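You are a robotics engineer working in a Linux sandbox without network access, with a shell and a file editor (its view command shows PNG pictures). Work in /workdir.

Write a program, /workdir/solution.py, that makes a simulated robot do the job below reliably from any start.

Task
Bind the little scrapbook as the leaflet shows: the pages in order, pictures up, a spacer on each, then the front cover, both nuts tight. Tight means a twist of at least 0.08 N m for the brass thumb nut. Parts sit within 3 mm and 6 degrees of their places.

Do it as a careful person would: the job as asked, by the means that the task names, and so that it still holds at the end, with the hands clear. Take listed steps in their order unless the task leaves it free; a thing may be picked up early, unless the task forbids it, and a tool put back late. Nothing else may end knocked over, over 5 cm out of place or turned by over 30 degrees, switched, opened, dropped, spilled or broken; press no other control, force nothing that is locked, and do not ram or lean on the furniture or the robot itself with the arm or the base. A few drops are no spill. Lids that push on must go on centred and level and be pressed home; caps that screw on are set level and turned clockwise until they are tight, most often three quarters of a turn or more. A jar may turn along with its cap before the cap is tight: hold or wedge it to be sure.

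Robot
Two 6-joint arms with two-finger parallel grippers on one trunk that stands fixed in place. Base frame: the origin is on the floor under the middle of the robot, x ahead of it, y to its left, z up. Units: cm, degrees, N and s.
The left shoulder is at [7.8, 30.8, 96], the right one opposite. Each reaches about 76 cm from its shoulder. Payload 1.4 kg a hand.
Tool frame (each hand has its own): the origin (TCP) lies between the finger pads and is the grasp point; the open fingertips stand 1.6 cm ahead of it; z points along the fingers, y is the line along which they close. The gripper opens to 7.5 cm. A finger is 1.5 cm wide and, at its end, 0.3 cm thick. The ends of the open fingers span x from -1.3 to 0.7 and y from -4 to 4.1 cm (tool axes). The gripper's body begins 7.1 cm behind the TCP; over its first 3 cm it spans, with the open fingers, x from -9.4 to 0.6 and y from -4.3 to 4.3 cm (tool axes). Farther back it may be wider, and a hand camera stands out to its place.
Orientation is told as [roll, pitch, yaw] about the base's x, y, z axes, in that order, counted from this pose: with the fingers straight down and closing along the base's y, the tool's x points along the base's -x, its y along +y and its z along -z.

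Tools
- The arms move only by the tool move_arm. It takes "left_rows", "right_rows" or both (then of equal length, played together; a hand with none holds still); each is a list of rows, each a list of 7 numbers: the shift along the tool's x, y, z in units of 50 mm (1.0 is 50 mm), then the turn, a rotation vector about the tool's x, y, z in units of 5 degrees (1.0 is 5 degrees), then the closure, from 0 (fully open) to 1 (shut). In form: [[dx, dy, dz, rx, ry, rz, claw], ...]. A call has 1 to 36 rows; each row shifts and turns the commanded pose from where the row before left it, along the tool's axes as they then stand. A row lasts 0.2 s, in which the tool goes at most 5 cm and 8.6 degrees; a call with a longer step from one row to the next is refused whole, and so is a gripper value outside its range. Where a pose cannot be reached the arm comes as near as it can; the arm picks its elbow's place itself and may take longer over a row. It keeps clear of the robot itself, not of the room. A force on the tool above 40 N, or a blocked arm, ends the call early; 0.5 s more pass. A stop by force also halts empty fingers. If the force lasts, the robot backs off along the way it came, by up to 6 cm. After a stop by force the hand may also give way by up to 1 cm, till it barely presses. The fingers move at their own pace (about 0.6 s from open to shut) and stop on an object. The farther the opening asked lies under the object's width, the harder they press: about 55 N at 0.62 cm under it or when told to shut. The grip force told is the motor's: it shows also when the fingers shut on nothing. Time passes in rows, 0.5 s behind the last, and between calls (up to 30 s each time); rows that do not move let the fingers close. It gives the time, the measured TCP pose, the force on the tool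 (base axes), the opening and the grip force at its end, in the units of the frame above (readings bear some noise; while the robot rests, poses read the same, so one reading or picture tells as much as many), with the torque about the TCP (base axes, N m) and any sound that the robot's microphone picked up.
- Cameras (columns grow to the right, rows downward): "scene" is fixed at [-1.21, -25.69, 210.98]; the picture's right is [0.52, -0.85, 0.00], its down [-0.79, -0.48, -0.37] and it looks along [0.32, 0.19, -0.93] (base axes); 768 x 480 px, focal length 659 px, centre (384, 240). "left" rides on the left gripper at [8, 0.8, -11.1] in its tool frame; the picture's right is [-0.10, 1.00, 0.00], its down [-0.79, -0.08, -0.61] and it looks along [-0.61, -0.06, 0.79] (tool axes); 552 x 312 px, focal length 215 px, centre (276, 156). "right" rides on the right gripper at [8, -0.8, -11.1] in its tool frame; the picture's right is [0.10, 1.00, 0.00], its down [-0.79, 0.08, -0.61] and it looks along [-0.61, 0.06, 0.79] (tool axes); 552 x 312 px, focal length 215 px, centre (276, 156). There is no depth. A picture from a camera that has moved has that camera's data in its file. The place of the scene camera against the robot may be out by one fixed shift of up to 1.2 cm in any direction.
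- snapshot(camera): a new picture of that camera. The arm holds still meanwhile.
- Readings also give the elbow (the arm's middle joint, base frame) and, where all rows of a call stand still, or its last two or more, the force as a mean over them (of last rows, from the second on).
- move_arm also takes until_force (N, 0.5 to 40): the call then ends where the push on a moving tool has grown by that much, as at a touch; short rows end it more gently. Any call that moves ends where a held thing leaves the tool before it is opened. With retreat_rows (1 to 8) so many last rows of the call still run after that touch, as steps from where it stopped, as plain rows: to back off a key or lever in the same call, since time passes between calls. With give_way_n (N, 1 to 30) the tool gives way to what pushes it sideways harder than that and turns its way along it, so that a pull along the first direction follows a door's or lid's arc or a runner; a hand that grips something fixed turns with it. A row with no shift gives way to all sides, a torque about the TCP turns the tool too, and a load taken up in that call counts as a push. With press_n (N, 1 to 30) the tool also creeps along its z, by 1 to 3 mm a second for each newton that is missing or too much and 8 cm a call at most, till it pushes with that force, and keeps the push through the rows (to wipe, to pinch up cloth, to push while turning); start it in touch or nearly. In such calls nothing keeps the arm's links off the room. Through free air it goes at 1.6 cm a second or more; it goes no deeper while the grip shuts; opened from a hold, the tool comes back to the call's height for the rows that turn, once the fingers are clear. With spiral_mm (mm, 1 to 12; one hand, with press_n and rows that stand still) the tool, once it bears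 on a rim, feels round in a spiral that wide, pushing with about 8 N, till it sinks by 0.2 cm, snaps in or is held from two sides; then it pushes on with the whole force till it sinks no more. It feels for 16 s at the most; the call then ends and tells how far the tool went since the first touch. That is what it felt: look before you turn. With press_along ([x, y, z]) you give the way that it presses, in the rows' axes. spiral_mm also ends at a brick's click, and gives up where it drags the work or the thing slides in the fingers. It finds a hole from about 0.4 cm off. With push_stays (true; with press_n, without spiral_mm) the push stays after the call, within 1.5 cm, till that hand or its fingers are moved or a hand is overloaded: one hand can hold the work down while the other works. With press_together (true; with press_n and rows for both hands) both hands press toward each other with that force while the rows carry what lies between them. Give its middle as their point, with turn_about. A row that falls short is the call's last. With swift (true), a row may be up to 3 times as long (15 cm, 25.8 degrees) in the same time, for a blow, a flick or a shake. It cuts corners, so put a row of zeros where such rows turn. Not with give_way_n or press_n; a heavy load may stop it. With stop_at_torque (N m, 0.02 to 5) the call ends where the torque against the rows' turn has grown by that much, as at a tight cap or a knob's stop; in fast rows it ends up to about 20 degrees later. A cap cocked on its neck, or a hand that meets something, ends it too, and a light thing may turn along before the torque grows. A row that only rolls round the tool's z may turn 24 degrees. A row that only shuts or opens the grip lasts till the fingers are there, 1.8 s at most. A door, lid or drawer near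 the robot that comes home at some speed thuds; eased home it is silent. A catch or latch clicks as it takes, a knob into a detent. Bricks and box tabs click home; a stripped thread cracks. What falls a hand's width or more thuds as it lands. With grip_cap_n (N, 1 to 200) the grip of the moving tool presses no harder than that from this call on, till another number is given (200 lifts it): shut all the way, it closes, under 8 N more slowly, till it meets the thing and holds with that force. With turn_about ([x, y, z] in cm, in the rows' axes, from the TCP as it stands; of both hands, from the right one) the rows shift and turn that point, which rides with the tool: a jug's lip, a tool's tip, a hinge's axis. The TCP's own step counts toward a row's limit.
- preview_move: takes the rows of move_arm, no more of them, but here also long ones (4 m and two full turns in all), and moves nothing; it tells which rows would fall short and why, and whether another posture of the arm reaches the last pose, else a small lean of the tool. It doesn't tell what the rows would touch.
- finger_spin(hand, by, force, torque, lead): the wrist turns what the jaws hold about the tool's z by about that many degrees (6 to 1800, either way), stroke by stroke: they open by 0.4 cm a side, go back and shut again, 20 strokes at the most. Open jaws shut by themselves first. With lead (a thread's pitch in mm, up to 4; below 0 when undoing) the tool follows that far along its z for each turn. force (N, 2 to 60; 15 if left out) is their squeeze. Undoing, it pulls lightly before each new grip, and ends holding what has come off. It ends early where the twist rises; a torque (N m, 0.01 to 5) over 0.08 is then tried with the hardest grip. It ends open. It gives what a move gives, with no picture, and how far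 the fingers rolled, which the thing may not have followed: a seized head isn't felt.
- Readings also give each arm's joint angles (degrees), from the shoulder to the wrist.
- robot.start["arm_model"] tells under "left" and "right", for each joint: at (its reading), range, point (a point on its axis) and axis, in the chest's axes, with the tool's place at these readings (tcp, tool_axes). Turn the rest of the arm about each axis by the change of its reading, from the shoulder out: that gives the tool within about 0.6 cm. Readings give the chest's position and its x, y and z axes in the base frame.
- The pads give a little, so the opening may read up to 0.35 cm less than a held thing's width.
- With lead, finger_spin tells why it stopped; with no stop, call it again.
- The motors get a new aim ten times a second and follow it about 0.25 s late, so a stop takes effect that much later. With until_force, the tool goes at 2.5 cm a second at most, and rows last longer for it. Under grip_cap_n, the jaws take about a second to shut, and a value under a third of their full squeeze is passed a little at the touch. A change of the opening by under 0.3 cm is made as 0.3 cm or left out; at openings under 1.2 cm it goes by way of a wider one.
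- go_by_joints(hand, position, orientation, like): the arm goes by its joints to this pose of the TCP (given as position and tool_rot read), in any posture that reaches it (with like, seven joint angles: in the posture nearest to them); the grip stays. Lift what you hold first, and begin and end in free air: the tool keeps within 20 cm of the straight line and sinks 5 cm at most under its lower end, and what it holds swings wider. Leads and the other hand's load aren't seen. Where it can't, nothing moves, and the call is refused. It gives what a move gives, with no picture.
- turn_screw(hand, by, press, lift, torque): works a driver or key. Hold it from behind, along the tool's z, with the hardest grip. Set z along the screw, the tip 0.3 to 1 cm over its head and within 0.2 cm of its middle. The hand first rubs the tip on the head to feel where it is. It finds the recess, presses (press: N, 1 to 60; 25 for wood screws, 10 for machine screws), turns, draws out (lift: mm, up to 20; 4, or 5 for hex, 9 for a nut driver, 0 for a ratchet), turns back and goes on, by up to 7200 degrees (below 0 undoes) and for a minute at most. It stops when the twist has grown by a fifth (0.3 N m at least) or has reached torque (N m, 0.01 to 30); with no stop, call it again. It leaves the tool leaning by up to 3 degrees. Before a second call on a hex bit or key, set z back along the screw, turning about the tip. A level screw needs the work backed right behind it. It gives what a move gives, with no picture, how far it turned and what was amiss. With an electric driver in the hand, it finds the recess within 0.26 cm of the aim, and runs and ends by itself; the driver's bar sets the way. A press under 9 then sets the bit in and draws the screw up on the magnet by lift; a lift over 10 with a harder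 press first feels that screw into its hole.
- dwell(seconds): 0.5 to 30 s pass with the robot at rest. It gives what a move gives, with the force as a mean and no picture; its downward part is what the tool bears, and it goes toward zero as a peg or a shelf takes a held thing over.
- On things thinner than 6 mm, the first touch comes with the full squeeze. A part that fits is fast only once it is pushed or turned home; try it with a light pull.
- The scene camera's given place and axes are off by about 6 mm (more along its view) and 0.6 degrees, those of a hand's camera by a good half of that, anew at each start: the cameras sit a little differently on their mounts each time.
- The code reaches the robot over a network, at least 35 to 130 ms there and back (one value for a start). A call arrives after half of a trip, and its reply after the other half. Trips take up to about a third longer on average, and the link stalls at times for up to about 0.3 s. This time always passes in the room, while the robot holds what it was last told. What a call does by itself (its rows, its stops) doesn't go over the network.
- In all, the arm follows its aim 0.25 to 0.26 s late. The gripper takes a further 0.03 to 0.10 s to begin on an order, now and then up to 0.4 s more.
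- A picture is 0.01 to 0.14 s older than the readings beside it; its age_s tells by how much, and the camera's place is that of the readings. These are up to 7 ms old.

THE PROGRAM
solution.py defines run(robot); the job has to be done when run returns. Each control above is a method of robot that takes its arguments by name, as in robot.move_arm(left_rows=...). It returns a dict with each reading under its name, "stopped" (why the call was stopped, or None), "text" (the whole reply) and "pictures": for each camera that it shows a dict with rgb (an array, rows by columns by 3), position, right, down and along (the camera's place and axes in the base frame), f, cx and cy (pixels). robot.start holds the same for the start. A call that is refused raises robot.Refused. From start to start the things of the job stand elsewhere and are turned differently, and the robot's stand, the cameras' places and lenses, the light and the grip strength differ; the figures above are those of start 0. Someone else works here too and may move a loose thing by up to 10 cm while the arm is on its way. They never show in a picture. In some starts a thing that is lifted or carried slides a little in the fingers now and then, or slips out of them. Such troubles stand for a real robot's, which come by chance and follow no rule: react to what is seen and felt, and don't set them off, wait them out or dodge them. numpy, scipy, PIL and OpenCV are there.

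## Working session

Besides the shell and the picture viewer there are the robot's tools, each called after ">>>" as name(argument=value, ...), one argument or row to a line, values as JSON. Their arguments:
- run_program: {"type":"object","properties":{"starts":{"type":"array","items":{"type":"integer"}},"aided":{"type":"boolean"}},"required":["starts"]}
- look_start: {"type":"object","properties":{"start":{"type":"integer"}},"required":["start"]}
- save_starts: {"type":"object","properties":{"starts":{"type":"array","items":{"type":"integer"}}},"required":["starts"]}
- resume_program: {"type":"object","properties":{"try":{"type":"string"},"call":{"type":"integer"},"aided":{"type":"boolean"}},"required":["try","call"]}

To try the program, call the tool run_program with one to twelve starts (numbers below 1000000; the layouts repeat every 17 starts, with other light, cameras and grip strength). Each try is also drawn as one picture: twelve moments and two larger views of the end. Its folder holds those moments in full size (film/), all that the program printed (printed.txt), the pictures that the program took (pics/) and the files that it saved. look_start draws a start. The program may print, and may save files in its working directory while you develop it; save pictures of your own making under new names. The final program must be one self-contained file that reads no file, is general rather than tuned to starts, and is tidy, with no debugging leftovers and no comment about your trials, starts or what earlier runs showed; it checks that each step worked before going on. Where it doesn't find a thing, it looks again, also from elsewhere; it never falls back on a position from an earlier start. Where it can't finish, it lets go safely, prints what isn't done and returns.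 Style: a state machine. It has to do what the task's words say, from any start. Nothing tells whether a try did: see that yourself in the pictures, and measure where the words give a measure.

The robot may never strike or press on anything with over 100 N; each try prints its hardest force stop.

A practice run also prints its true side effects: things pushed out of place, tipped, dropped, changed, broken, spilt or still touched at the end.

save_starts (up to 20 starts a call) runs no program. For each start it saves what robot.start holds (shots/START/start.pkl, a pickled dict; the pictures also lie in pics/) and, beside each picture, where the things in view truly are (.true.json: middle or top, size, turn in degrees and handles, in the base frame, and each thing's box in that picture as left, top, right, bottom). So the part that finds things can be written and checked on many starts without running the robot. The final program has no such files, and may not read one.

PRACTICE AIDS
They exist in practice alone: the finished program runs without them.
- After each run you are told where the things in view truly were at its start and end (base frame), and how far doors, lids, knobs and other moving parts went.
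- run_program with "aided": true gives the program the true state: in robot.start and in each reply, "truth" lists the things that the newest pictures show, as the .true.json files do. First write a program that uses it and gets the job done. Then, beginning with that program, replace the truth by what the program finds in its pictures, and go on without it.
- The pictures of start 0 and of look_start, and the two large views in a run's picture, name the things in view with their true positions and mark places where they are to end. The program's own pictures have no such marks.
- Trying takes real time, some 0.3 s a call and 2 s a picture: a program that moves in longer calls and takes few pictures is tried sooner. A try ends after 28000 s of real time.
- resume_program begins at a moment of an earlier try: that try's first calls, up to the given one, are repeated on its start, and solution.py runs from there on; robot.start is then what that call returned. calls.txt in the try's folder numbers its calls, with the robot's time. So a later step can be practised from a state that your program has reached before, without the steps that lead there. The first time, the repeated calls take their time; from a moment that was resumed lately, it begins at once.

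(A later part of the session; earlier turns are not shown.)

```bash
cd /workdir && cat src/d_vision.py src/e_arm.py
```

```text
# ---------------------------------------------------------------- pictures

def told_pose(picture):
    axes = np.c_[picture['right'], picture['down'], picture['along']]
    return pose(Rotation.from_matrix(axes).as_matrix(), picture['position'])


class View:
    """A picture, the frame of its camera, and the gain that takes the models' colours to its own."""

    def __init__(self, picture, camera):
        self.rgb, self.camera, self.gain = picture['rgb'].astype(np.float32), camera, np.ones(3)
        self.focus, self.centre = picture['f'], np.array([picture['cx'], picture['cy']]) - 0.5
        self.size = np.array(self.rgb.shape[1::-1])
        self.follow()

    def follow(self):
        self.pose = self.camera.pose
        self.eye = self.pose[:3, 3]

    def grid(self, step):
        return np.stack(np.meshgrid(*(np.arange(step // 2, size, step) for size in self.size)), -1).reshape(-1, 2)

    def rays(self, pixels):
        return np.c_[(pixels - self.centre) / self.focus, np.ones(len(pixels))] @ self.pose[:3, :3].T

    def project(self, points, camera=None):
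        seen = apply(inv(self.pose if camera is None else camera), points)
        return self.centre + self.focus * seen[..., :2] / np.maximum(seen[..., 2:], 1e-3), seen[..., 2]

    def inside(self, pixels):
        return ((pixels > 4) & (pixels < self.size - 5)).all(-1)

    def sample(self, pixels):
        pixels = pixels.astype(np.float32)
        return cv2.remap(self.rgb, pixels[..., 0], pixels[..., 1], cv2.INTER_CUBIC, borderMode=cv2.BORDER_REPLICATE)

    def cast(self, bodies, pixels):
        """What the models show at the pixels: depth, colour and the index of the body."""
        rays = self.rays(pixels.reshape(-1, 2))
        depth, colour, owner = np.full(len(rays), np.inf), np.full(rays.shape, np.nan), np.full(len(rays), -1)
        for index, body in enumerate(bodies):
            into = inv(body.pose)
            origin, local = apply(into, self.eye), rays @ into[:3, :3].T
            near, far, _ = body.shape.bounds.span(origin, local)
            close = np.flatnonzero((near < far) & (far > 0))
            for solid in body.shape.solids if len(close) else ():
                hit, reach, paint = solid.cast(origin, local[close])
                front = reach < depth[close[hit]]
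                hit = close[hit[front]]
                depth[hit], colour[hit], owner[hit] = reach[front], paint[front], index
        return depth, colour, owner

    def balance(self, bodies):
        """Sets the gain from where the models expect the board, or else from all known colours."""
        pixels = self.grid(8)
        expected, seen = self.cast(bodies, pixels)[1], self.rgb[pixels[:, 1], pixels[:, 0]]
        board = (expected == COLOURS['board']).all(1)
        use = board if board.sum() > 60 else np.isfinite(expected).all(1)
        if use.any():
            self.gain = np.median(seen[use] / expected[use], axis=0)

    def rates(self, points, normals, about):
        """How the points move along their normals, in pixels, as their body is nudged about a point."""
        seen = apply(inv(self.pose), points)
        shift = np.c_[normals, -(normals * seen[:, :2]).sum(1) / seen[:, 2]] @ self.pose[:3, :3].T
        shift *= self.focus / seen[:, 2:]
        return np.c_[shift, np.cross(points - about, shift)]


class Edges:
    """Edge points of one body, and the pixels at which a picture shows them."""

    def __init__(self, body, local, normals, found, trust):
        self.body, self.local, self.normals, self.found, self.trust = body, local, normals, found, trust

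    def misses(self, view):
        return ((self.found - view.project(apply(self.body.pose, self.local))[0]) * self.normals).sum(1)

    def match(self, view):
        """The share of the edge points that the picture shows where the model has them."""
        return np.mean((self.trust > 0.25) & (np.abs(self.misses(view)) < 1.0))

    def equations(self, view, tolerance):
        """Robust normal equations for the belief's numbers, damped by what a model can be trusted to."""
        place = self.body.pose
        misses, rates = self.misses(view), view.rates(apply(place, self.local), self.normals, place[:3, 3])
        weighted = rates.T * (self.trust / (1 + (misses / tolerance) ** 2) ** 2 / max(0.5, tolerance / 2) ** 2)
        damping = np.linalg.inv(np.eye(6) + weighted @ rates * spread(0.015, 0.1) ** 2)
        motion = self.body.frame.motion(place[:3, 3]) - view.camera.motion(place[:3, 3])
        return motion.T @ damping @ weighted @ rates @ motion, motion.T @ damping @ weighted @ misses


def visible_edges(view, bodies, wanted):
    """The edge points of the wanted bodies that nothing hides: body index, place on it, pixel, normal, depth."""
    groups = []
    for body in wanted:
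        place = body.pose
        edges = body.shape.edges(apply(inv(place), view.eye))
        pixels, depth = view.project(apply(place, edges[:, :3]))
        along = unit(view.project(apply(place, edges[:, :3] + 0.01 * edges[:, 3:]))[0] - pixels)
        groups.append((np.full(len(edges), bodies.index(body)), edges[:, :3], pixels, along @ [[0, 1], [-1, 0]], depth))
    who, local, pixels, normals, depth = map(np.concatenate, zip(*groups))
    shown = (depth > 2) & view.inside(pixels)
    shown[shown] = view.cast(bodies, pixels[shown])[0] > depth[shown] - 0.12
    return who[shown], local[shown], pixels[shown], normals[shown], depth[shown]


ACROSS = np.arange(-3.75, 4, 0.5)
RUNS, EVEN_LIGHT = 5, 0.0006


def expected_runs(view, bodies, covers, who, pixels, normals, distance):
    """The runs of one colour that the models show across each edge point, and how far they can be relied on.

    Three more runs, a red, a green and a blue one, stand for a background whose colour is not known.
    """
    depth, colour, owner = (array.reshape(len(who), len(ACROSS), *array.shape[1:]) for array in
                            view.cast(bodies + covers, pixels[:, None] + ACROSS[:, None] * normals[:, None]))
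    own, middle = owner == who[:, None], len(ACROSS) // 2
    free = np.isnan(colour).any(2) | ((owner >= len(bodies)) & ~own)
    hidden = free & ~own & (depth < distance[:, None] - 0.6)
    colour = np.where(free[..., None], 0, colour * view.gain)
    steps = np.abs(np.diff(colour, axis=1)).sum(2)
    run = np.cumsum(np.pad(steps > 0, ((0, 0), (1, 0))), axis=1)
    breaks = hidden[:, 1:] | hidden[:, :-1] | ((steps > 0) & ~own[:, 1:] & ~own[:, :-1])
    cuts = np.cumsum(np.pad(breaks, ((0, 0), (1, 0))), axis=1)
    run += RUNS // 2 - run[:, [middle]] + 1
    sure = (cuts == cuts[:, [middle]]) & (run >= 0) & (run < RUNS) & ~hidden
    window = np.clip(1 - 3 * gaussian_filter1d(1.0 - sure, 1.5, axis=1), 0, 1)
    usable = (steps[:, middle - 1] > 15 * view.gain.mean()) & (window[:, middle - 1:middle + 1].min(1) > 0.6)
    window *= np.exp(-0.5 * (ACROSS / np.where(free, 1.8, 2.6)) ** 2)
    runs = ((run[:, None] == np.arange(RUNS)[:, None]) & sure[:, None])[..., None] * colour[:, None]
    runs = np.concatenate([runs, 100.0 * (free & sure)[:, None, :, None] * np.eye(3)[:, None]], axis=1)
    return gaussian_filter1d(runs, 1.5, axis=2, mode='nearest'), window, usable & own[:, middle - 1:middle + 1].any(1)


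def measure_edges(view, bodies, covers, wanted, reach):
    """Slides the models' colours along each edge's normal, up to reach pixels, to where they fit best.

    Each run of colour takes its own brightness, as shadows fall unevenly; on brass, brightness is left out.
    """
    who, local, pixels, normals, depth = visible_edges(view, bodies + covers, wanted)
    if not len(who):
        return []
    runs, window, usable = expected_runs(view, bodies, covers, who, pixels, normals, depth)
    if not usable.any():
        return []
    who, local, pixels, normals, runs, window = (array[usable] for array in (who, local, pixels, normals, runs, window))
    shifts = np.arange(-2 * reach, 2 * reach + 1) / 2
    spots = pixels[:, None] + np.arange(ACROSS[0] - reach, ACROSS[-1] + reach + 0.1, 0.5)[:, None] * normals[:, None]
    sideways = (normals @ [[0, 1], [-1, 0]])[:, None]
    seen = gaussian_filter1d(sum(view.sample(spots + k * sideways) for k in (-0.9, 0, 0.9)) / 3, 0.7, axis=1)
    seen = np.lib.stride_tricks.sliding_window_view(seen, len(ACROSS), axis=1).swapaxes(2, 3)
    glare = np.array([body.shape.shiny * unit(body.shape.colour * view.gain) if body.shape.shiny else 0 * Z
                      for body in bodies + covers])[who, None, None]
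    share = (window / window.sum(1, keepdims=True))[:, None, :, None]

    def prepared(profiles):
        profiles = profiles - glare * (profiles * glare).sum(3, keepdims=True)
        level = (profiles * share).sum(2, keepdims=True)
        return ((profiles - 0.75 * level) * np.sqrt(share)).reshape(*profiles.shape[:2], -1), (level ** 2).sum((2, 3))

    (runs, brightness), (seen, level) = prepared(runs), prepared(seen)
    present = (brightness > 1) & (np.arange(RUNS + 3) < RUNS)
    link = np.diff(np.eye(RUNS + 3), axis=0) * (present[:, 1:] & present[:, :-1])[..., None]
    stiffness = EVEN_LIGHT * (np.sqrt(brightness) * present).sum(1)[:, None, None] ** 2 * link.swapaxes(1, 2) @ link
    stiffness += 1e-3 * np.eye(RUNS + 3)
    overlap, power = seen @ runs.swapaxes(1, 2), (seen ** 2).sum(2)
    left = power - ((overlap @ np.linalg.inv(runs @ runs.swapaxes(1, 2) + stiffness)) * overlap).sum(2)
    contrast = np.maximum(power - 0.25 ** 2 * level, 0)
    likeness = (contrast - left) / (contrast + 6 * view.gain.mean() ** 2)
    each, best = np.arange(len(who)), np.clip((likeness - 0.15 * (shifts / reach) ** 2).argmax(1), 1, len(shifts) - 2)
    before, peak, after = (likeness[each, best + k] for k in (-1, 0, 1))
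    shift = shifts[best] + 0.5 * np.clip(0.5 * (before - after) / np.minimum(before - 2 * peak + after, -1e-6), -1, 1)
    found, trust = pixels + shift[:, None] * normals, np.clip((peak - 0.4) / 0.4, 0, 1)
    groups = [(body, who == (bodies + covers).index(body)) for body in wanted]
    return [Edges(body, local[mine], normals[mine], found[mine], trust[mine]) for body, mine in groups if mine.sum() >= 8]


def colour_features(rgb):
    logs = np.log(np.maximum(rgb, 0) + 4)
    return np.stack([logs[..., 0] - logs[..., 1], logs[..., 2] - logs[..., 1], logs.mean(-1)], -1)


def colour_pattern(shape, gap, size):
    """Seen from above about its middle: where a shape has its own colour, and a rim where it has not."""
    offsets = (np.arange(size) - size // 2) * gap
    points = shape.middle + np.stack(np.meshgrid(offsets, offsets, [0]), -1).reshape(-1, 3)
    eye, depth, colour = shape.middle + 1000 * Z, np.full(len(points), np.inf), np.zeros(points.shape)
    for solid in shape.solids:
        hit, reach, paint = solid.cast(eye, points - eye)
        front = reach < depth[hit]
        depth[hit[front]], colour[hit[front]] = reach[front], paint[front]
    own = (colour == shape.colour).all(1).reshape(size, size).astype(np.float32)
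    near = cv2.dilate(own, cv2.getStructuringElement(cv2.MORPH_ELLIPSE, (2 * round(0.9 / gap) + 1,) * 2))
    return own, (near - own) * np.isfinite(colour).all(1).reshape(size, size).astype(np.float32)


def colour_guesses(view, shape, plane, zone, hidden, count):
    """Places in a zone of a level plane at which the picture has the shape's colour pattern, best first.

    Each is given as the poses that it may mean: a long shape may lie either way round.
    """
    gap = 0.2 if shape.round else 0.25
    xs, ys = np.arange(*zone[:2], gap), np.arange(*zone[2:], gap)
    pixels, depth = view.project(apply(plane, np.stack(np.meshgrid(xs, ys, [0]), -1)[:, :, 0]))
    free = view.inside(pixels) & (depth > 2) & (depth < 70)
    free[free] = ~hidden(pixels[free])
    unlike = colour_features(view.sample(pixels) / view.gain) - colour_features(shape.colour)
    unlike /= (0.2, 0.4, 0.7) if shape.round else (0.13, 0.15, 0.4)
    alike, free = (np.exp(-0.5 * (unlike ** 2).sum(2)) * free).astype(np.float32), free.astype(np.float32)
    size = 2 * round((np.linalg.norm((shape.high - shape.low)[:2]) / 2 + 1) / gap) + 1
    pattern, best, angles = colour_pattern(shape, gap, size), np.zeros(free.shape), np.zeros(free.shape)
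    for angle in [0] if shape.round else range(0, 360, 10):
        spin, shares = cv2.getRotationMatrix2D((size // 2, size // 2), -angle, 1), []
        for mask in pattern:
            mask = cv2.warpAffine(mask, spin, (size, size)) / mask.sum()
            total, shown = (cv2.filter2D(image, -1, mask, borderType=cv2.BORDER_CONSTANT) for image in (alike, free))
            shares.append(total / np.maximum(shown, 0.7))
        score = shares[0] - shares[1]
        angles[score > best] = angle
        best = np.maximum(best, score)
    guesses = []
    while len(guesses) < count and best.max() > 0.2:
        row, column = np.unravel_index(best.argmax(), best.shape)
        guesses.append([plane @ pose(turn(Z, angles[row, column] + half), (xs[column], ys[row], 0))
                        @ pose(at=-shape.middle * (1, 1, 0)) for half in ((0, 180) if shape.middle[1] < -1 else (0,))])
        cv2.circle(best, (int(column), int(row)), round(1.6 / gap), 0, -1)
    return guesses


# ---------------------------------------------------------------- arms
# Joints here: swing, shoulder, elbow, wrist pitch, wrist side, roll.

SHOULDERS = dict(left=np.array([6.0, 30.0, 96.0]), right=np.array([6.0, -30.0, 96.0]))
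SHOULDER_OUT, UPPER_ARM, FOREARM, STRAIGHT_ELBOW, WRIST_LINK = 2.0, 26.4, 25.224, 13.76, 7.4
WRIST_TO_TCP = np.array([4.4, 0, 16.6])
JOINT_LOW, JOINT_HIGH = np.array([-110, -40, 18, -90, -85, -120]), np.array([110, 110, 150, 90, 85, 120])
FRICTION = np.array([0.25, 1.0, 0.7, 0.9, 0.5, 0.5])
LEAST_STROKE = np.array([1.2, 2.8, 2.5, 2.5, 1.8, 1.8])
SLACK = spread(0.22, 0.35)
ROW_UNITS = spread(5, 5)
OPEN = 7.5


def tool_at(shoulder, joints):
    swing, upper, elbow, wrist, side, roll = joints
    pitch = 180 - upper - elbow - wrist
    links, angles = [UPPER_ARM, FOREARM, WRIST_LINK], np.radians([upper, upper + elbow - STRAIGHT_ELBOW, 180 - pitch])
    plane = turn(Z, swing)
    rot = plane @ turn(Y, -pitch) @ turn(X, side) @ turn(Z, roll) @ FINGERS_DOWN
    return pose(rot, shoulder + plane @ (SHOULDER_OUT + links @ np.sin(angles), 0, links @ np.cos(angles))
                + rot @ WRIST_TO_TCP)


def joints_at(shoulder, tool):
    """The joint angles for a pose of the tool. Beyond reach, the elbow's angle falls below straight."""
    wrist = tool[:3, 3] - tool[:3, :3] @ WRIST_TO_TCP - shoulder
    swing = np.degrees(np.arctan2(wrist[1], wrist[0]))
    rot = turn(Z, -swing) @ tool[:3, :3] @ FINGERS_DOWN
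    pitch, side, roll = np.arctan2(-rot[0, 2], rot[2, 2]), np.arcsin(-rot[1, 2]), np.arctan2(rot[1, 0], rot[1, 1])
    out = np.hypot(*wrist[:2]) - SHOULDER_OUT - WRIST_LINK * np.sin(pitch)
    up = wrist[2] + WRIST_LINK * np.cos(pitch)
    cosine = (out ** 2 + up ** 2 - UPPER_ARM ** 2 - FOREARM ** 2) / (2 * UPPER_ARM * FOREARM)
    bend = np.arccos(max(cosine, -1)) if cosine < 1 else 1 - cosine
    upper = np.arctan2(out, up) - np.arctan2(FOREARM * np.sin(bend), UPPER_ARM + FOREARM * np.cos(bend))
    upper, bend, pitch, side, roll = np.degrees([upper, bend, pitch, side, roll])
    elbow = bend + STRAIGHT_ELBOW
    return np.array([swing, upper, elbow, 180 - pitch - upper - elbow, side, roll])


def joint_room(joints):
    """The degrees that the joints have to spare. For the stretched arm, each cm to spare counts as four."""
    return min((joints - JOINT_LOW).min(), (JOINT_HIGH - joints).min(), 26 * np.radians(joints[2] - STRAIGHT_ELBOW) ** 2)


class Setback(Exception):
    """A step did not work."""


class Stopped(Setback):
    """A move ended early."""


class Arm:
    """One arm. As a frame it is where the tool truly is: the readings plus their estimated errors."""

    def __init__(self, robot, belief, name):
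        self.robot, self.belief, self.name, self.shoulder = robot, belief, name, SHOULDERS[name]
        self.offsets, self.slack = belief.add([1.0, 1.5, 2.0, 3.0, 3.0, 3.0]), belief.add(SLACK)
        self.joints = self.aim = self.command = self.rows_unconfirmed = self.reply = None
        self.droop, self.opening, self.fingers_found = np.zeros(6), OPEN, False
        self.take_reply(robot.start)
        self.lose_aim()
        mount = inv(tool_at(self.shoulder, self.joints)) @ told_pose(robot.start['pictures'][name])
        self.camera = Frame(belief, self, mount, spread(0.2, 0.35))
        self.fingers = [Body('finger', finger_shape(side), self) for side in (-1, 1)]
        self.palm = Body('palm', palm_shape(), self)

    @property
    def pose(self):
        return self.pose_for(self.joints)

    def pose_for(self, joints):
        return nudge(tool_at(self.shoulder, joints + self.belief.mean[self.offsets]), self.belief.mean[self.slack])

    def joints_for(self, tool):
        return joints_at(self.shoulder, nudge(tool, -self.belief.mean[self.slack])) - self.belief.mean[self.offsets]

    def room(self, tool):
        """How many degrees the joints have to spare at a pose; below zero it is out of reach."""
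        return min(joint_room(self.joints_for(tool)), joint_room(joints_at(self.shoulder, tool)))

    def motion(self, point):
        here, rows = self.pose, np.zeros((6, len(self.belief.mean)))
        rows[:, self.slack] = np.eye(6)
        for index, step in enumerate(np.eye(6) * 0.01):
            change = (self.pose_for(self.joints + step) - here) / 0.01
            spin = change[:3, :3] @ here[:3, :3].T
            rows[:, self.offsets.start + index] = *change[:3, 3], spin[2, 1], spin[0, 2], spin[1, 0]
        return carried_to(point - here[:3, 3]) @ rows

    @property
    def width(self):
        return self.reply[self.name + '_width']

    def covers(self):
        """The bodies of the hand, as they stand now."""
        for side, finger in zip((-1, 1), self.fingers):
            finger.offset = pose(at=side * self.width / 2 * Y)
        return [*self.fingers, self.palm]

    def take_reading(self, tool):
        if self.joints is not None:
            change = change_between(tool_at(self.shoulder, self.joints), tool)
            moved = np.linalg.norm(change * (1, 1, 1, 20, 20, 20))
            self.belief.fade(self.slack, np.exp(-moved / 40 - min(moved, 0.3) / 4), SLACK)
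        self.joints = joints_at(self.shoulder, tool)

    def take_reply(self, reply):
        self.reply = reply
        rot = Rotation.from_euler('xyz', reply[self.name + '_tool_rot'], degrees=True).as_matrix()
        self.take_reading(pose(rot @ FINGERS_DOWN, reply[self.name + '_position']))

    def photograph(self):
        picture = self.robot.snapshot(camera=self.name)['pictures'][self.name]
        self.take_reading(told_pose(picture) @ inv(self.camera.anchor))
        return View(picture, self.camera)

    def lose_aim(self):
        """At the start and after a stop, the arm's aim is only known to lie near where it stands."""
        self.aim, self.command, self.rows_unconfirmed = self.joints, tool_at(self.shoulder, self.joints), np.inf

    def confirm_aim(self, after_rows=0):
        """Gives the aim as an absolute pose, since rows add up with small errors. For free air only."""
        if self.rows_unconfirmed <= after_rows:
            return
        angles = Rotation.from_matrix(self.command[:3, :3] @ FINGERS_DOWN).as_euler('xyz', degrees=True)
        try:
            self.take_reply(self.robot.go_by_joints(
                hand=self.name, position=self.command[:3, 3].tolist(), orientation=angles.tolist(),
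                like=list(self.reply[self.name + '_joint angles'])))
            self.rows_unconfirmed = 0
        except self.robot.Refused:
            pass

    def play(self, aims, openings=None, **options):
        """Moves through joint aims, a row for each, or more rows where a step is too long for one."""
        rows = []
        for aim, self.opening in zip(aims, openings or [self.opening] * len(aims)):
            change = change_between(self.command, tool_at(self.shoulder, aim))
            count = int(max(np.linalg.norm(change[:3]) / 4, np.degrees(np.linalg.norm(change[3:])) / 8.2)) + 1
            for share in np.arange(1, count + 1) / count:
                tool = tool_at(self.shoulder, self.aim + share * (aim - self.aim))
                row = np.round(change_between(np.eye(4), inv(self.command) @ tool) / ROW_UNITS, 3) * (aim != self.aim).any()
                self.command = self.command @ nudge(np.eye(4), row * ROW_UNITS)
                rows.append([*row.tolist(), float(1 - self.opening / OPEN)])
            self.aim = aim
        self.rows_unconfirmed += len(rows)
        for first in range(0, len(rows), 36):
            self.take_reply(self.robot.move_arm(**{self.name + '_rows': rows[first:first + 36]}, **options))
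            if self.reply['stopped'] or 'out of reach' in self.reply['text']:
                self.lose_aim()
                raise Stopped(f"the {self.name} arm stopped: {self.reply['stopped'] or 'out of reach'}")

    def grip(self, force):
        self.play([self.aim], [0], grip_cap_n=force)

    def release(self, opening):
        """Stops pressing on what the hand holds, then opens."""
        self.play([self.joints + self.droop] * 2, [self.opening, opening])

    def within_reach(self, tool):
        """The pose, drawn toward the shoulder as far as the elbow needs it."""
        inward = unit((self.shoulder - tool[:3, 3]) * (1, 1, 0))
        while min(self.joints_for(tool)[2], joints_at(self.shoulder, tool)[2]) < JOINT_LOW[2] + 4:
            tool = pose(at=0.2 * inward) @ tool
        return tool

    def route(self, start, end, step):
        """Joint angles along a straight way of the TCP."""
        first, last = self.joints_for(start), self.joints_for(end)
        change = change_between(start, end)
        count = int(max(np.linalg.norm(change[:3]) / step, np.abs(last - first)[5] / 7)) + 1
        return [self.joints_for(self.within_reach(pose(self.pose_for(first + share * (last - first))[:3, :3],
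                                                       start[:3, 3] + share * change[:3])))
                for share in np.arange(1, count + 1) / count]

    def travel(self, tool, height, opening=None):
        """Goes to a pose, with the TCP no lower than height between the way up and the way down."""
        here = self.pose
        up, over = (self.within_reach(raised(end, max(0, height - end[2, 3]))) for end in (here, tool))
        route = self.route(here, up, 1.5) + self.route(up, over, 3.0) + self.route(over, tool, 1.5)
        self.play([joints + self.droop for joints in route], opening and [opening] * len(route))

    def approach(self, tool):
        """Backs off and comes down on a pose, always in the same way, so that the joints' friction repeats."""
        if self.room(tool) < -1:
            raise Setback(f'a pose is beyond the {self.name} arm')
        goal = self.joints_for(tool)
        stroke = goal - self.joints_for(self.within_reach(raised(tool, 2.0)))
        way = np.where(stroke < -0.05, -1, 1)
        stroke = way * np.maximum(np.abs(stroke), LEAST_STROKE)
        aim = goal + self.droop + way * FRICTION
        self.play([aim - share * stroke for share in (0.5, 1, 1, 0.8, 0.6, 0.4, 0.2, 0)])
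        self.learn_droop(tool)

    def learn_droop(self, tool):
        """Corrects later aims by how far the joints have stayed short of a pose."""
        self.droop = np.clip(self.droop + 0.6 * (self.joints_for(tool) - self.joints), -2, 2)

    def glide(self, tools, grip=None, **options):
        """Follows a smooth way, each joint aimed ahead by its friction. With grip, the fingers shut first."""
        goals = np.array([self.joints] + [self.joints_for(tool) for tool in tools])
        aims = list(goals[1:] + self.droop + np.clip(np.diff(goals, axis=0) / 0.15, -1, 1) * FRICTION)
        if grip:
            self.play([self.aim] + aims, [0] * len(goals), grip_cap_n=grip, **options)
        else:
            self.play(aims, **options)

    def shift(self, motion, rows=3, **options):
        """Adds a small motion, told in base axes as a change of the tool's pose, to the present aim."""
        here = self.pose
        start = self.joints_for(here)
        self.play([self.aim + self.joints_for(nudge(here, share * motion)) - start
                   for share in np.arange(1, rows + 1) / rows], **options)
```

```bash
cd /workdir && cat src/f_scene.py src/g_plan.py; cat dev/wrap.py dev/build.sh dev/tr.py dev/ov.py dev/crops.py dev/ed.py
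```

```text
# ---------------------------------------------------------------- scene

PAGES = ('blue', 'yellow', 'green', 'pink')
FAIR_MATCH, GOOD_MATCH, SURE_MATCH = 0.35, 0.62, 0.75


class Part(Body):
    """A loose thing. Its frame rides with the board, a hand or the book, and with nothing while it is not found."""

    def __init__(self, name, shape, belief):
        super().__init__(name, shape, Frame(belief))
        self.match, self.level_known, self.bound = None, False, False

    @property
    def known(self):
        return self.frame.parent is not None

    @property
    def seen(self):
        return self.known and (self.match or 0) > (FAIR_MATCH if self.shape is CROWN else GOOD_MATCH)

    def loosen(self, shift, degrees):
        """Allows for a motion of the part: between the pads of a hand, on what it lies on, or freely."""
        if isinstance(self.frame.parent, Arm):
            shares = (1, 0.1, 1), (0.15, 1, 0.15)
        else:
            shares = ((1, 1, 0), (0, 0, 1)) if self.level_known else (1, 1)
        self.frame.loosen(np.multiply(shift, shares[0]), np.multiply(degrees, shares[1]) * (0.2 if self.shape.round else 1))

    def forget(self):
        self.frame.parent, self.level_known, self.bound = None, False, False
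        self.shape = NUT if self.shape.round else self.shape


class Scene:
    """What is known of the arms and the things, and how pictures add to it."""

    def __init__(self, robot):
        self.belief, self.matches = Belief(), {}
        self.arms = [Arm(robot, self.belief, name) for name in ('left', 'right')]
        self.board, self.board_known = Frame(self.belief), False
        self.book = Frame(self.belief, self.board, deviations=spread((0.04, 0.04, 0.01), (0.1, 0.1, 0.4)))
        self.fixture = [Body('board', board_shape(), self.board), Body('cradle', cradle_shape(), self.board),
                        Body('back', back_shape(), self.book), Body('posts', posts_shape(), self.book)]
        shapes = [(name + ' page', page_shape(COLOURS[name])) for name in PAGES]
        shapes += [('front cover', front_shape())] + [('spacer', spacer_shape())] * 4 + [('nut', NUT)] * 2
        self.parts = [Part(name, shape, self.belief) for name, shape in shapes]

    @property
    def bodies(self):
        return self.fixture + [part for part in self.parts if part.known]

    @property
    def covers(self):
        return [body for arm in self.arms for body in arm.covers()]

    def in_book(self, body):
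        return inv(self.book.pose) @ body.pose

    def doubt(self, view, body):
        """By how many pixels a body may lie off in a view."""
        point = body.pose[:3, 3]
        motion = body.frame.motion(point) - view.camera.motion(point)
        return np.sqrt(np.trace(motion[:3] @ self.belief.cov @ motion[:3].T) / 2) * view.focus / np.linalg.norm(point - view.eye)

    def fit(self, view, wanted, reach, prior):
        """Moves the belief's mean to fit the wanted bodies' edges. Gives their matches and the new covariance."""
        belief = self.belief
        while True:
            view.follow()
            edges = measure_edges(view, self.bodies, self.covers, wanted, reach)
            if not edges:
                return {}, belief.cov
            for tolerance in np.maximum(0.5, 0.6 * reach * 0.6 ** np.arange(4)):
                information, pull = map(sum, zip(*(group.equations(view, tolerance) for group in edges)))
                system = np.eye(len(prior)) + belief.cov @ information
                belief.mean = belief.mean + np.linalg.solve(system, belief.cov @ pull + prior - belief.mean)
                view.follow()
            if reach <= 2:
                cov = np.linalg.solve(system, belief.cov)
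                return {group.body: group.match(view) for group in edges}, (cov + cov.T) / 2
            reach = max(2, round(reach / 2.2))

    def draws(self, count):
        return np.random.default_rng(0).multivariate_normal(self.belief.mean, self.belief.cov, count, method='eigh')

    def coarse_starts(self, view, count):
        """The likely values of the belief under which the models' colours fall best on the picture's."""
        pixels = view.grid(6)
        depth, colour, owner = view.cast(self.bodies + self.covers, pixels)
        use = np.isfinite(colour).all(1) & (owner < len(self.bodies))
        if not use.any():
            return []
        points = view.eye + depth[use, None] * view.rays(pixels[use])
        _, kind, sizes = np.unique(colour[use], axis=0, return_inverse=True, return_counts=True)
        weights, expected = 1 / np.sqrt(sizes[kind.ravel()]), colour_features(colour[use])
        features = colour_features(cv2.blur(view.rgb, (3, 3)) / view.gain)
        draws, scores = self.draws(800), []
        for motion in (draws - self.belief.mean) @ (view.camera.motion(view.eye) - self.board.motion(view.eye)).T:
            spots = view.project(points, nudge(view.pose, motion))[0]
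            column, row = np.clip(spots.round(), 0, view.size - 1).astype(int).T
            scores.append(weights @ np.exp(-0.5 * (((features[row, column] - expected) / (0.13, 0.15, 0.4)) ** 2).sum(1)))
        return draws[np.argsort(scores)[::-1][:count]]

    def best_fit(self, view, wanted, reach, starts):
        """Fits the wanted bodies from one start after the other, till they match: score, matches and state."""
        belief, prior = self.belief, self.belief.mean.copy()
        best = 0, {}, belief.state
        for belief.mean in starts:
            matches, cov = self.fit(view, wanted, reach, prior)
            if matches and np.mean([*matches.values()]) > best[0]:
                best = np.mean([*matches.values()]), matches, (belief.mean, cov)
            if best[0] > SURE_MATCH:
                break
        belief.mean = prior
        view.follow()
        return best

    def register(self, view, tries=5):
        """Fits all that is known to a view, and learns from the bodies that match. Tells whether it fitted."""
        belief, prior = self.belief, self.belief.mean.copy()
        view.follow()
        view.balance(self.bodies + self.covers)
        reach = int(np.clip(2.5 * self.doubt(view, self.fixture[0]), 3, 12))
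        best = self.best_fit(view, self.bodies, reach, [prior])
        if best[0] < SURE_MATCH and tries:
            best = max(best, self.best_fit(view, self.bodies, 7, self.coarse_starts(view, tries)), key=lambda fit: fit[0])
        score, matches, (mean, cov) = best
        self.matches = matches if score > 0.45 else {}
        for part in self.parts:
            part.match = self.matches.get(part)
        if self.matches:
            belief.mean = mean
            fitting = [body for body in self.matches if body in self.fixture or body.seen]
            belief.cov = self.fit(view, fitting, 2, prior)[1] if 0 < len(fitting) < len(self.matches) else cov
            view.balance(self.bodies + self.covers)
        view.follow()
        return bool(self.matches)

    def follow(self, view, part):
        """Looks round a part's place for a better fit, in case that it has slid or tipped."""
        for shift, degrees in ((0.25, 4), (0.6, 12)):
            if (part.match or 0) > (GOOD_MATCH if part.frame.parent in self.arms else SURE_MATCH):
                break
            before = self.belief.state
            part.loosen(shift, degrees)
            match, _, state = self.best_fit(view, [part], 6, [self.belief.mean, *self.draws(4)])
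            if match > max(GOOD_MATCH, (part.match or 0) + 0.1):
                self.belief.state, part.match = state, match
            else:
                self.belief.state = before
            view.follow()

    def look(self, arm, focus=None):
        """Takes a picture and learns from it, most of all about one part."""
        view = arm.photograph()
        self.book.loosen((0.01, 0.01, 0), (0, 0, 0.1))
        for part in self.parts:
            if not part.bound:
                part.loosen(*((0.01, 0.6) if part.frame.parent in self.arms else (0.01, 0.08)))
        if not self.register(view):
            raise Setback('a picture shows nothing that is known')
        if focus and focus.known and focus.shape is not CROWN:
            self.follow(view, focus)
        for part in self.parts:
            if part.seen and not part.level_known and part.frame.parent is self.board:
                self.set_level(part)
        return view

    def shake_book(self):
        """Allows for the book having moved in its cradle, and the parts on their posts."""
        self.book.loosen((0.03, 0.03, 0), (0, 0, 0.5))
        for part in self.parts:
            if part.bound and not part.shape.round:
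                part.frame.loosen((0.02, 0.02, 0.005), (0, 0, 0.5))

    def find_fingers(self, arm, view):
        """Learns from the open fingers' outline how the camera sits on the hand."""
        before = self.belief.state
        matches, cov = self.fit(view, arm.fingers + [self.fixture[0]], 6, before[0])
        arm.fingers_found = min(matches.get(finger, 0) for finger in arm.fingers) > GOOD_MATCH
        self.belief.state = (self.belief.mean, cov) if arm.fingers_found else before
        view.follow()

    def set_level(self, part):
        """Takes in that a part lies flat on a rest, the board or the table, once that is plain."""
        place, height = part.frame.local, part.frame.slot.start + 2
        level = min(REST_LEVEL, BOARD_LEVEL, TABLE_LEVEL, key=lambda level: abs(level - place[2, 3]))
        if self.belief.cov[height, height] < 0.12 ** 2 and abs(level - place[2, 3]) < 0.2 and tilt(place) < 3:
            self.belief.tell(height, level - part.frame.anchor[2, 3], 0.02)
            for index in (height + 1, height + 2):
                self.belief.tell(index, 0, np.radians(0.3))
            part.level_known = True

    def hider(self, view, bodies):
        """A test for the pixels that the bodies or the hands take up."""
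        pixels = np.stack(np.meshgrid(*(np.arange(1, size, 3) for size in view.size)), -1)
        taken = (view.cast(bodies + self.covers, pixels)[2] >= 0).reshape(pixels.shape[:2]).astype(np.uint8)
        taken = cv2.dilate(taken, np.ones((2, 2))) > 0
        return lambda pixels: taken[(pixels[:, 1] // 3).astype(int), (pixels[:, 0] // 3).astype(int)]

    def find_board(self, view):
        """Looks for the back cover's white sheet on the green board."""
        features = colour_features(view.rgb)
        green = (features[..., :2] < 0.03).all(2) & (features[..., :2].sum(2) < -0.22)
        green &= view.rgb[..., 1] > np.percentile(view.rgb[..., 1], 20)
        if green.mean() < 0.04:
            return
        view.gain = np.median(view.rgb[green], axis=0) / COLOURS['board']
        before = self.belief.state
        plane = pose(at=(0, 0, BOOK_HEIGHT + BACK_TOP))
        for guess in sum(colour_guesses(view, self.fixture[2].shape, plane, (20, 80, -50, 50), self.hider(view, []), 3), []):
            self.board.put(None, raised(guess, -BACK_TOP), spread((2, 2, 0.1), (0, 0, 6)))
            if self.register(view, tries=0) and min(self.matches.get(body, 0) for body in self.fixture[:3]) > GOOD_MATCH:
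                self.board_known = True
                return
            self.belief.state = before

    def search(self, view, name):
        """Looks in a view for the parts of a name whose place is not known."""
        missing = [part for part in self.parts if part.name == name and not part.known]
        if not missing:
            return
        shape = missing[0].shape
        rise = 0.6 * shape.high[2]
        plane = raised(self.board.pose, rise + (BOARD_LEVEL if shape.round else REST_LEVEL - 0.2))
        zone, hidden = np.add(BOARD, (-12, 2, -14, 14)), self.hider(view, self.bodies[1:])
        for guesses in colour_guesses(view, shape, plane, zone, hidden, len(missing) + 2):
            if missing and self.try_places(view, missing[0], [raised(inv(self.board.pose) @ guess, -rise) for guess in guesses]):
                missing.pop(0)

    def try_places(self, view, part, places):
        """Fits a part from each of some places on the board and keeps the best, if it is good."""
        before, results = self.belief.state, []
        for place in places:
            part.frame.put(self.board, place, spread((0.8, 0.8, 0.6), (1, 1, 0) if part.shape.round else (4, 4, 8)))
            matches, cov = self.fit(view, [part], 5, self.belief.mean.copy())
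            results.append((matches.get(part, 0) * (not self.overlaps(part)), place, (self.belief.mean, cov)))
            self.belief.state = before
        part.match, part.frame.anchor, state = max(results, key=lambda result: result[0])
        if part.match > SURE_MATCH:
            self.belief.state = state
        else:
            part.forget()
        view.follow()
        return part.known

    def overlaps(self, part):
        return any(other is not part and other.known and other.name == part.name
                   and np.linalg.norm(other.middle - part.middle) < 1.2 for other in self.parts)


# ---------------------------------------------------------------- planning

PAD = np.array([(x, 0, z) for x in np.arange(-2.2, 0.71, 0.05) for z in np.arange(0, 1.69, 0.04)
                if z < 1.95 - x and z < 2.2 + 1.05 * x])
FINGER = np.array([(x, y * (0.3 + 0.16 * (1.68 - z)), z) for y in (0, 1) for z in (1.68, 1.25, 0.5, -0.3, -1.2, -2.4, -4.5)
                   for x in np.linspace(max(z - 2.18, -7), min(1.95 - z, 0.7), int(3.8 - z))])
BODY = np.array([(x, y, z) for y in (-1, 0, 1) for x, y, z in (
    (9.7, 2.2 * y, -9.8), (11.2, 2.2 * y, -11.8), (6.3, 2.2 * y, -12.4), (-9.4, 5 * y, -7.1), (-5, 5 * y, -7.1),
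    (0.8, 6 * y, -7.1), (-8.5, 4 * y, -16), (0, 4 * y, -16))])
TRAVEL_HEIGHT = BOOK_HEIGHT + POST_TOP + 4.5
NUT_OPENING, LONGEST_SWEEP = 3.0, 180


def hand_turn(side, lean):
    """Fingers down, turned by side about the upright, and leant so that the camera goes down."""
    return turn(Z, side) @ turn(Y, -lean) @ FINGERS_DOWN


def grip_pose(side, lean, tip_level, touch_level, along=0.0):
    """The tool in a part's axes, with the fingertips at one level and the pads' middle on the part at another."""
    rot = hand_turn(side, lean)
    pad = PAD @ rot.T
    lift = tip_level - pad[:, 2].min()
    middle = pad[np.abs(pad[:, 2] + lift - touch_level) < 0.1].mean(0)
    return pose(rot, (-middle[0], along - middle[1], lift))


class Obstacles:
    """Boxes round what the hands must keep off: the things, the board, and the room beyond the board."""

    def __init__(self, scene, spare=None):
        boxes = [(body.pose, solid.corners) for body in scene.bodies if body is not spare for solid in body.shape.solids]
        boxes += [(scene.board.pose, np.array(corners)) for corners in (
            [(BOARD[1] + 1.5, -60, -5), (60, 60, 25)], [(-10, BOARD[3] + 13, -5), (60, 90, 12)])]
        self.into = np.array([inv(place) for place, _ in boxes])
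        self.low, self.high = (np.array([pick(corners, axis=0) for _, corners in boxes]) for pick in (np.min, np.max))

    def distance(self, points):
        local = points @ self.into[:, :3, :3].swapaxes(1, 2) + self.into[:, None, :3, 3]
        return np.maximum(self.low[:, None] - local, local - self.high[:, None]).max(2).min(0)

    def clear(self, tool, opening):
        """Whether the hand stays clear at a pose. Only the fingertips may come as near as a touch."""
        fingers = np.vstack([(FINGER + opening / 2 * Y) * (1, side, 1) for side in (-1, 1)])
        margins = np.r_[np.clip(0.3 * (1.0 - fingers[:, 2]), -0.03, 0.4), np.full(len(BODY), 0.8)]
        return (self.distance(apply(tool, np.vstack([fingers, BODY]))) > margins).all()

    def ease(self, arm, tools, opening=OPEN):
        """The least joint room over some poses; below zero if one of them can't be taken."""
        room = min(arm.room(tool) for tool in tools)
        return room if room < 0 or all(self.clear(tool, opening) for tool in tools) else -1


def strain(room, least=3):
    return np.inf if room < least else max(0, 12 - room) ** 2 / 12


def over_posts(height, pitch, roll):
    """A flat part's pose in the book's axes, its lower hole at a height, its far end raised by pitch."""
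    return pose(turn(X, -pitch) @ turn(Y, roll), (0, 0, height + HOLES[1, 0] * abs(np.sin(np.radians(roll)))))


def plan_threading(scene, obstacles, arm, hold, seat, least=3):
    """The cheapest way to carry a part, held as given, down the posts: cost, pitch, roll."""
    best = (np.inf, 0, 0)
    for pitch, roll in itertools.product((1, 4, 7), (0, -3, 3, -6, 6, -8, 8)):
        cost = (pitch / 4) ** 2 + (roll / 3) ** 2
        if cost < best[0]:
            tools = [scene.book.pose @ over_posts(height, pitch, roll) @ hold for height in (POST_TOP + 0.6, seat + 0.8)]
            best = min(best, (cost + strain(obstacles.ease(arm, tools), least), pitch, roll))
    return best


def plan_flat_grip(scene, part, seat):
    """The arm and grip (the tool in the part's axes) with which a flat part is best taken to the posts."""
    best, long, obstacles = (np.inf, None, None), part.shape.middle[1] < -1, Obstacles(scene, part)
    for arm, side, lean in itertools.product(scene.arms, (-90, 90), range(-28, 41, 4)):
        grip = grip_pose(side, lean, -0.42, part.shape.thickness / 2)
        tool = part.pose @ grip
        cost = ((lean - 8) / 10) ** 2 + (6 if long else 1) * (side > 0) + strain(obstacles.ease(arm, [tool, raised(tool, 1.5)]))
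        for half in (0,) if long else (0, 180):
            if cost < best[0]:
                total = cost + plan_threading(scene, obstacles, arm, pose(turn(Z, half)) @ grip, seat)[0]
                best = min(best, (total, arm, grip), key=lambda plan: plan[0])
    return best[1:]


def plan_view(scene, arm, target, distance):
    """A pose from which the arm's camera has a point in the clear part of its picture, or None."""
    toward, obstacles = target - arm.shoulder, Obstacles(scene)
    facing, best = np.degrees(np.arctan2(toward[1], toward[0])), (np.inf, None)
    for side, lean in itertools.product((0, -25, 25, -50, 50), (5, 15, 25, 35)):
        rot = hand_turn(facing + side, lean)
        tool = pose(rot, target - rot @ (arm.camera.anchor[:3, 3] + distance * unit(np.array([-0.36, 0, 0.93]))))
        room = obstacles.ease(arm, [tool]) if scene.board_known else arm.room(tool)
        best = min(best, (strain(room) + (side / 40) ** 2 + (lean / 20) ** 2, tool), key=lambda plan: plan[0])
    return best[1]


def nut_grip(lean):
    return grip_pose(0, lean, 0.25, 0.65)


def plan_sweep(scene, obstacles, arm, post, hold, least=5):
    """The headings, first and last, through which the arm can turn a nut clockwise on a post."""
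    sides = range(170, -171, -10)
    tools = ([scene.book.pose @ pose(turn(Z, side), post + height * Z) @ hold for height in (POST_TOP + 0.4, POST_TOP - 0.65)]
             for side in sides)
    free = [obstacles.ease(arm, pair, NUT_OPENING) >= least for pair in tools]
    runs = [[side for side, _ in run] for good, run in itertools.groupby(zip(sides, free), key=lambda pair: pair[1]) if good]
    run = max(runs, key=len, default=[0])
    spare = max(0, run[0] - run[-1] - LONGEST_SWEEP) / 2
    return run[0] - spare, run[-1] + spare


def sweep_cost(sweep, lean):
    first, last = sweep
    return np.inf if first - last < 30 else 1000 / (first - last) + (lean / 25) ** 2


def plan_strokes(scene, nut, post):
    """The arm, grip and sweep with which a nut on a post is screwed down in the fewest strokes."""
    obstacles, best = Obstacles(scene, nut), (np.inf, None, None, None)
    for arm, lean in itertools.product(scene.arms, range(5, 41, 5)):
        sweep = plan_sweep(scene, obstacles, arm, post, nut_grip(lean))
        best = min(best, (sweep_cost(sweep, lean) + (arm.name == 'left'), arm, nut_grip(lean), sweep), key=lambda plan: plan[0])
    return best[1:]


def plan_nut_grip(scene, nut, post):
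    """The arm and grip with which an upright nut is best taken to a post."""
    obstacles, best = Obstacles(scene, nut), (np.inf, None, None)
    for arm, lean in itertools.product(scene.arms, range(0, 41, 5)):
        grips = {side: pose(turn(Z, side - heading(nut.pose))) @ nut_grip(lean) for side in range(-120, 121, 15)}
        cost, side = min((strain(obstacles.ease(arm, [nut.pose @ grip, raised(nut.pose @ grip, 1.5)], NUT_OPENING + 1))
                          + ((side - 30) / 60) ** 2, side) for side, grip in grips.items())
        if cost < best[0]:
            cost += 0.3 * sweep_cost(plan_sweep(scene, obstacles, arm, post, nut_grip(lean)), 3 * lean)
            best = min(best, (cost, arm, grips[side]), key=lambda plan: plan[0])
    return best[1:]


# ================= development wrapper (not part of the final program)
import pickle, time, traceback, io, os
_LOG = []; _NOTES = []; _T = [0.0]; _JOB = [None]; _STATES = {}; _BASE = [0]
def _fmt(w):
    if isinstance(w, np.ndarray):
        if w.shape == (4, 4): w = np.r_[w[:3, 3], np.degrees(Rotation.from_matrix(w[:3, :3]).as_rotvec())]
        return '[' + ' '.join(f'{x:.2f}' for x in w.ravel()) + ']'
    if isinstance(w, (float, np.floating)): return f'{w:.2f}'
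    return str(w)
def _shapes(scene):
    return [b.shape for b in scene.fixture + scene.parts + [f for a in scene.arms for f in a.fingers + [a.palm]] if not getattr(b.shape, 'round', 0) or b not in scene.parts] + [NUT, CROWN]
def _dump(job):
    ids = {id(s): i for i, s in enumerate(_shapes(job.scene))}
    class P(pickle.Pickler):
        def persistent_id(s, o):
            if o is job.robot: return ('robot', 0)
            if isinstance(o, type) and globals().get(o.__name__) is o and o.__module__ == Job.__module__: return ('cls', o.__name__)
            if id(o) in ids: return ('shape', ids[id(o)])
            if isinstance(o, np.ndarray) and o.dtype == np.uint8 and o.ndim == 3: return ('none', 0)
    f = io.BytesIO(); P(f).dump(job); return f.getvalue()
def _load(data, robot, first):
    class R: start = first
    shapes = _shapes(Scene(R))
    class U(pickle.Unpickler):
        def persistent_load(s, p):
            return dict(robot=lambda: robot, cls=lambda: globals()[p[1]], shape=lambda: shapes[p[1]], none=lambda: None)[p[0]]()
    job = U(io.BytesIO(data)).load()
    fresh = Job(R)
    for old, new in [(job, fresh), (job.scene, fresh.scene), *zip(job.scene.arms, fresh.scene.arms), *zip(job.scene.parts, fresh.scene.parts)]:
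        for k, v in new.__dict__.items(): old.__dict__.setdefault(k, v)
    return job
def note(*words):
    call = _BASE[0] + len(_LOG) - 1
    if words[0] == 'STATE' and _JOB[0] is not None: _STATES[call] = _dump(_JOB[0])
    _NOTES.append(f'{call} {_T[0]:.0f}s ' + ' '.join(_fmt(w) for w in words))
class _Logged:
    def __init__(s, robot):
        s.r, s.start, s.Refused = robot, robot.start, robot.Refused
        _LOG.append(dict(name='start', args={}, res=robot.start))
    def __getattr__(s, n):
        def f(**k):
            try: r = getattr(s.r, n)(**k)
            except s.Refused as e:
                _LOG.append(dict(name=n, args=k, res=None, refused=str(e))); note('REFUSED', n, str(e)[:200]); raise
            _T[0] = r.get('time_s', _T[0])
            _LOG.append(dict(name=n, args=k, res=r)); return r
        return f
def run(robot):
    t = time.time(); live = type(robot).__name__ != 'Replay'; first = robot.start
    try:
        logged = _Logged(robot); resume = globals().get('RESUME')
        if resume:
            saved = pickle.load(open(f'/workdir/runs/{resume[0]}/states.pkl', 'rb')); first = saved['first']
            _JOB[0] = _load(saved[resume[1]], logged, first); _BASE[0] = resume[1]
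        else: _JOB[0] = Job(logged)
        globals().get('experiment', Job.run)(_JOB[0])
    except Exception:
        _NOTES.append(traceback.format_exc()); print(traceback.format_exc()[-600:])
    finally:
        if live:
            for entry in _LOG[1:]:
                for picture in ((entry['res'] or {}).get('pictures') or {}).values():
                    picture['rgb'] = cv2.imencode('.png', picture['rgb'])[1]
            pickle.dump(_LOG, open('log.pkl', 'wb')); open('notes.txt', 'w').write('\n'.join(_NOTES) + '\n')
            pickle.dump(dict(_STATES, first=first), open('states.pkl', 'wb'))
            print('real', round(time.time() - t), 'sim', _T[0], 'calls', len(_LOG), 'todo', len(_JOB[0].todo), 'setbacks', sum('SETBACK' in n for n in _NOTES))
#!/bin/bash
# build.sh [extra.py] : development build
cd /workdir; cat src/*.py $1 dev/wrap.py > solution.py; python -m py_compile solution.py && wc -l solution.py
"""tr.py RUN first last [pattern]: notes with the truth of the moved things"""
import sys,re,pickle
d='/workdir/runs/'+sys.argv[1];L=pickle.load(open(d+'/log.pkl','rb'));a,b=int(sys.argv[2]),int(sys.argv[3]);pat=sys.argv[4] if len(sys.argv)>4 else 'nut|back'
src=open(d+'/solution.py').read();base=int(src.split('RESUME = (')[1].split(',')[1].split(')')[0]) if '\nRESUME = (' in src else 0
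for l in open(d+'/notes.txt'):
    if not l.split() or not l.split()[0].isdigit(): continue
    c=int(l.split()[0])
    if a<=c<=b and not re.search('STATE|course|scan',l):
        t=(L[c-base]['res'] or {}).get('truth') or [];t=t['things'] if isinstance(t,dict) else t
        l=re.sub(r' \[[^\]]*( [^\]]*){5}\]$','',l.strip()) if re.search('align|back|hover',l) else l.strip()
        print(l[:110],'|',' '.join(f"{x['name'].split()[-1]} {x['centre'][0]} {x['centre'][1]} {x['centre'][2]} y{x['yaw']:.0f} t{x['tilt']}" for x in t if re.search(pat,x['name']) and (x['centre'][2]>76 or 'nut' not in x['name'] or len(sys.argv)>4)))
"""ov.py RUN calls [scale] [cols] [box]: overlays with the belief saved at the next STATE note after each picture, or tracked"""
exec(open('/workdir/dev/track.py').read())
run=sys.argv[1];calls=eval(sys.argv[2]);S=int(sys.argv[3]) if len(sys.argv)>3 else 2;cols=int(sys.argv[4]) if len(sys.argv)>4 else 1;box=eval(sys.argv[5]) if len(sys.argv)>5 else None
d='/workdir/runs/'+run;log=load_log(d);st=pickle.load(open(d+'/states.pkl','rb'));keys=sorted(k for k in st if k!='first');base=keys[0];ims=[]
for c in calls:
    e=log[c-base];assert e['name']=='snapshot',(c,e['name'])
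    stub=Stub();stub.entry=e;job=_load(st[max(k for k in keys if k<=c)],stub,st['first']);sc=job.scene;arm=sc.arms[e['args']['camera']=='right']
    if c in keys: arm.reply=e['res'] if arm.name+'_width' in e['res'] else arm.reply;view=arm.photograph();view.balance(sc.bodies+sc.covers)
    else:
        for cc,job,arm in track(run,max(k for k in keys if k<=c),c):
            sc=job.scene
            try: view=sc.look(arm,job.part)
            except Setback as s: print(cc,s);view=arm.photograph()
    print(c,{b.name:round(m,2) for b,m in sc.matches.items()},rel(sc.book.local),job.part and rel(sc.in_book(job.part)))
    im=draw(sc,view,S,box);cv2.putText(im,str(c),(5,20),0,.6,(0,255,255),2);ims.append(im)
sheet(ims,'/workdir/v/a.png',cols)
"""crops.py RUN calls box scale cols [gain]"""
import sys,numpy as np
exec(open('/workdir/dev/logs.py').read())
d='/workdir/runs/'+sys.argv[1];L=load_log(d);base=int(open(d+'/notes.txt').readline().split()[0]) if False else None
src=open(d+'/solution.py').read();base=int(src.split('RESUME = (')[1].split(',')[1].split(')')[0]) if 'RESUME = (' in src else 0
box=eval(sys.argv[3]);S=float(sys.argv[4]);cols=int(sys.argv[5]);g=float(sys.argv[6]) if len(sys.argv)>6 else 1.3;ims=[]
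for c in eval(sys.argv[2]):
    if L[c-base]['name']!='snapshot': continue
    im=list(L[c-base]['res']['pictures'].values())[0]['rgb'][box[1]:box[3],box[0]:box[2],::-1]
    im=cv2.resize(np.clip(im*g,0,255).astype('uint8'),None,fx=S,fy=S,interpolation=cv2.INTER_CUBIC);cv2.putText(im,str(c),(5,20),0,.6,(0,255,255),2);ims.append(im)
while len(ims)%cols: ims.append(ims[0]*0)
cv2.imwrite('/workdir/v/a.png',np.vstack([np.hstack(ims[i:i+cols]) for i in range(0,len(ims),cols)]))
def sub(path, a, b, count=1):
    path='/workdir/src/'+path if '/' not in path else path
    s=open(path).read()
    assert a in s, (path, a)
    open(path,'w').write(s.replace(a,b,count))
def between(path, a, b, new):
    path='/workdir/src/'+path if '/' not in path else path
    s=open(path).read(); i=s.index(a); j=s.index(b,i+1) if b else len(s)
    open(path,'w').write(s[:i]+new+s[j:])
```

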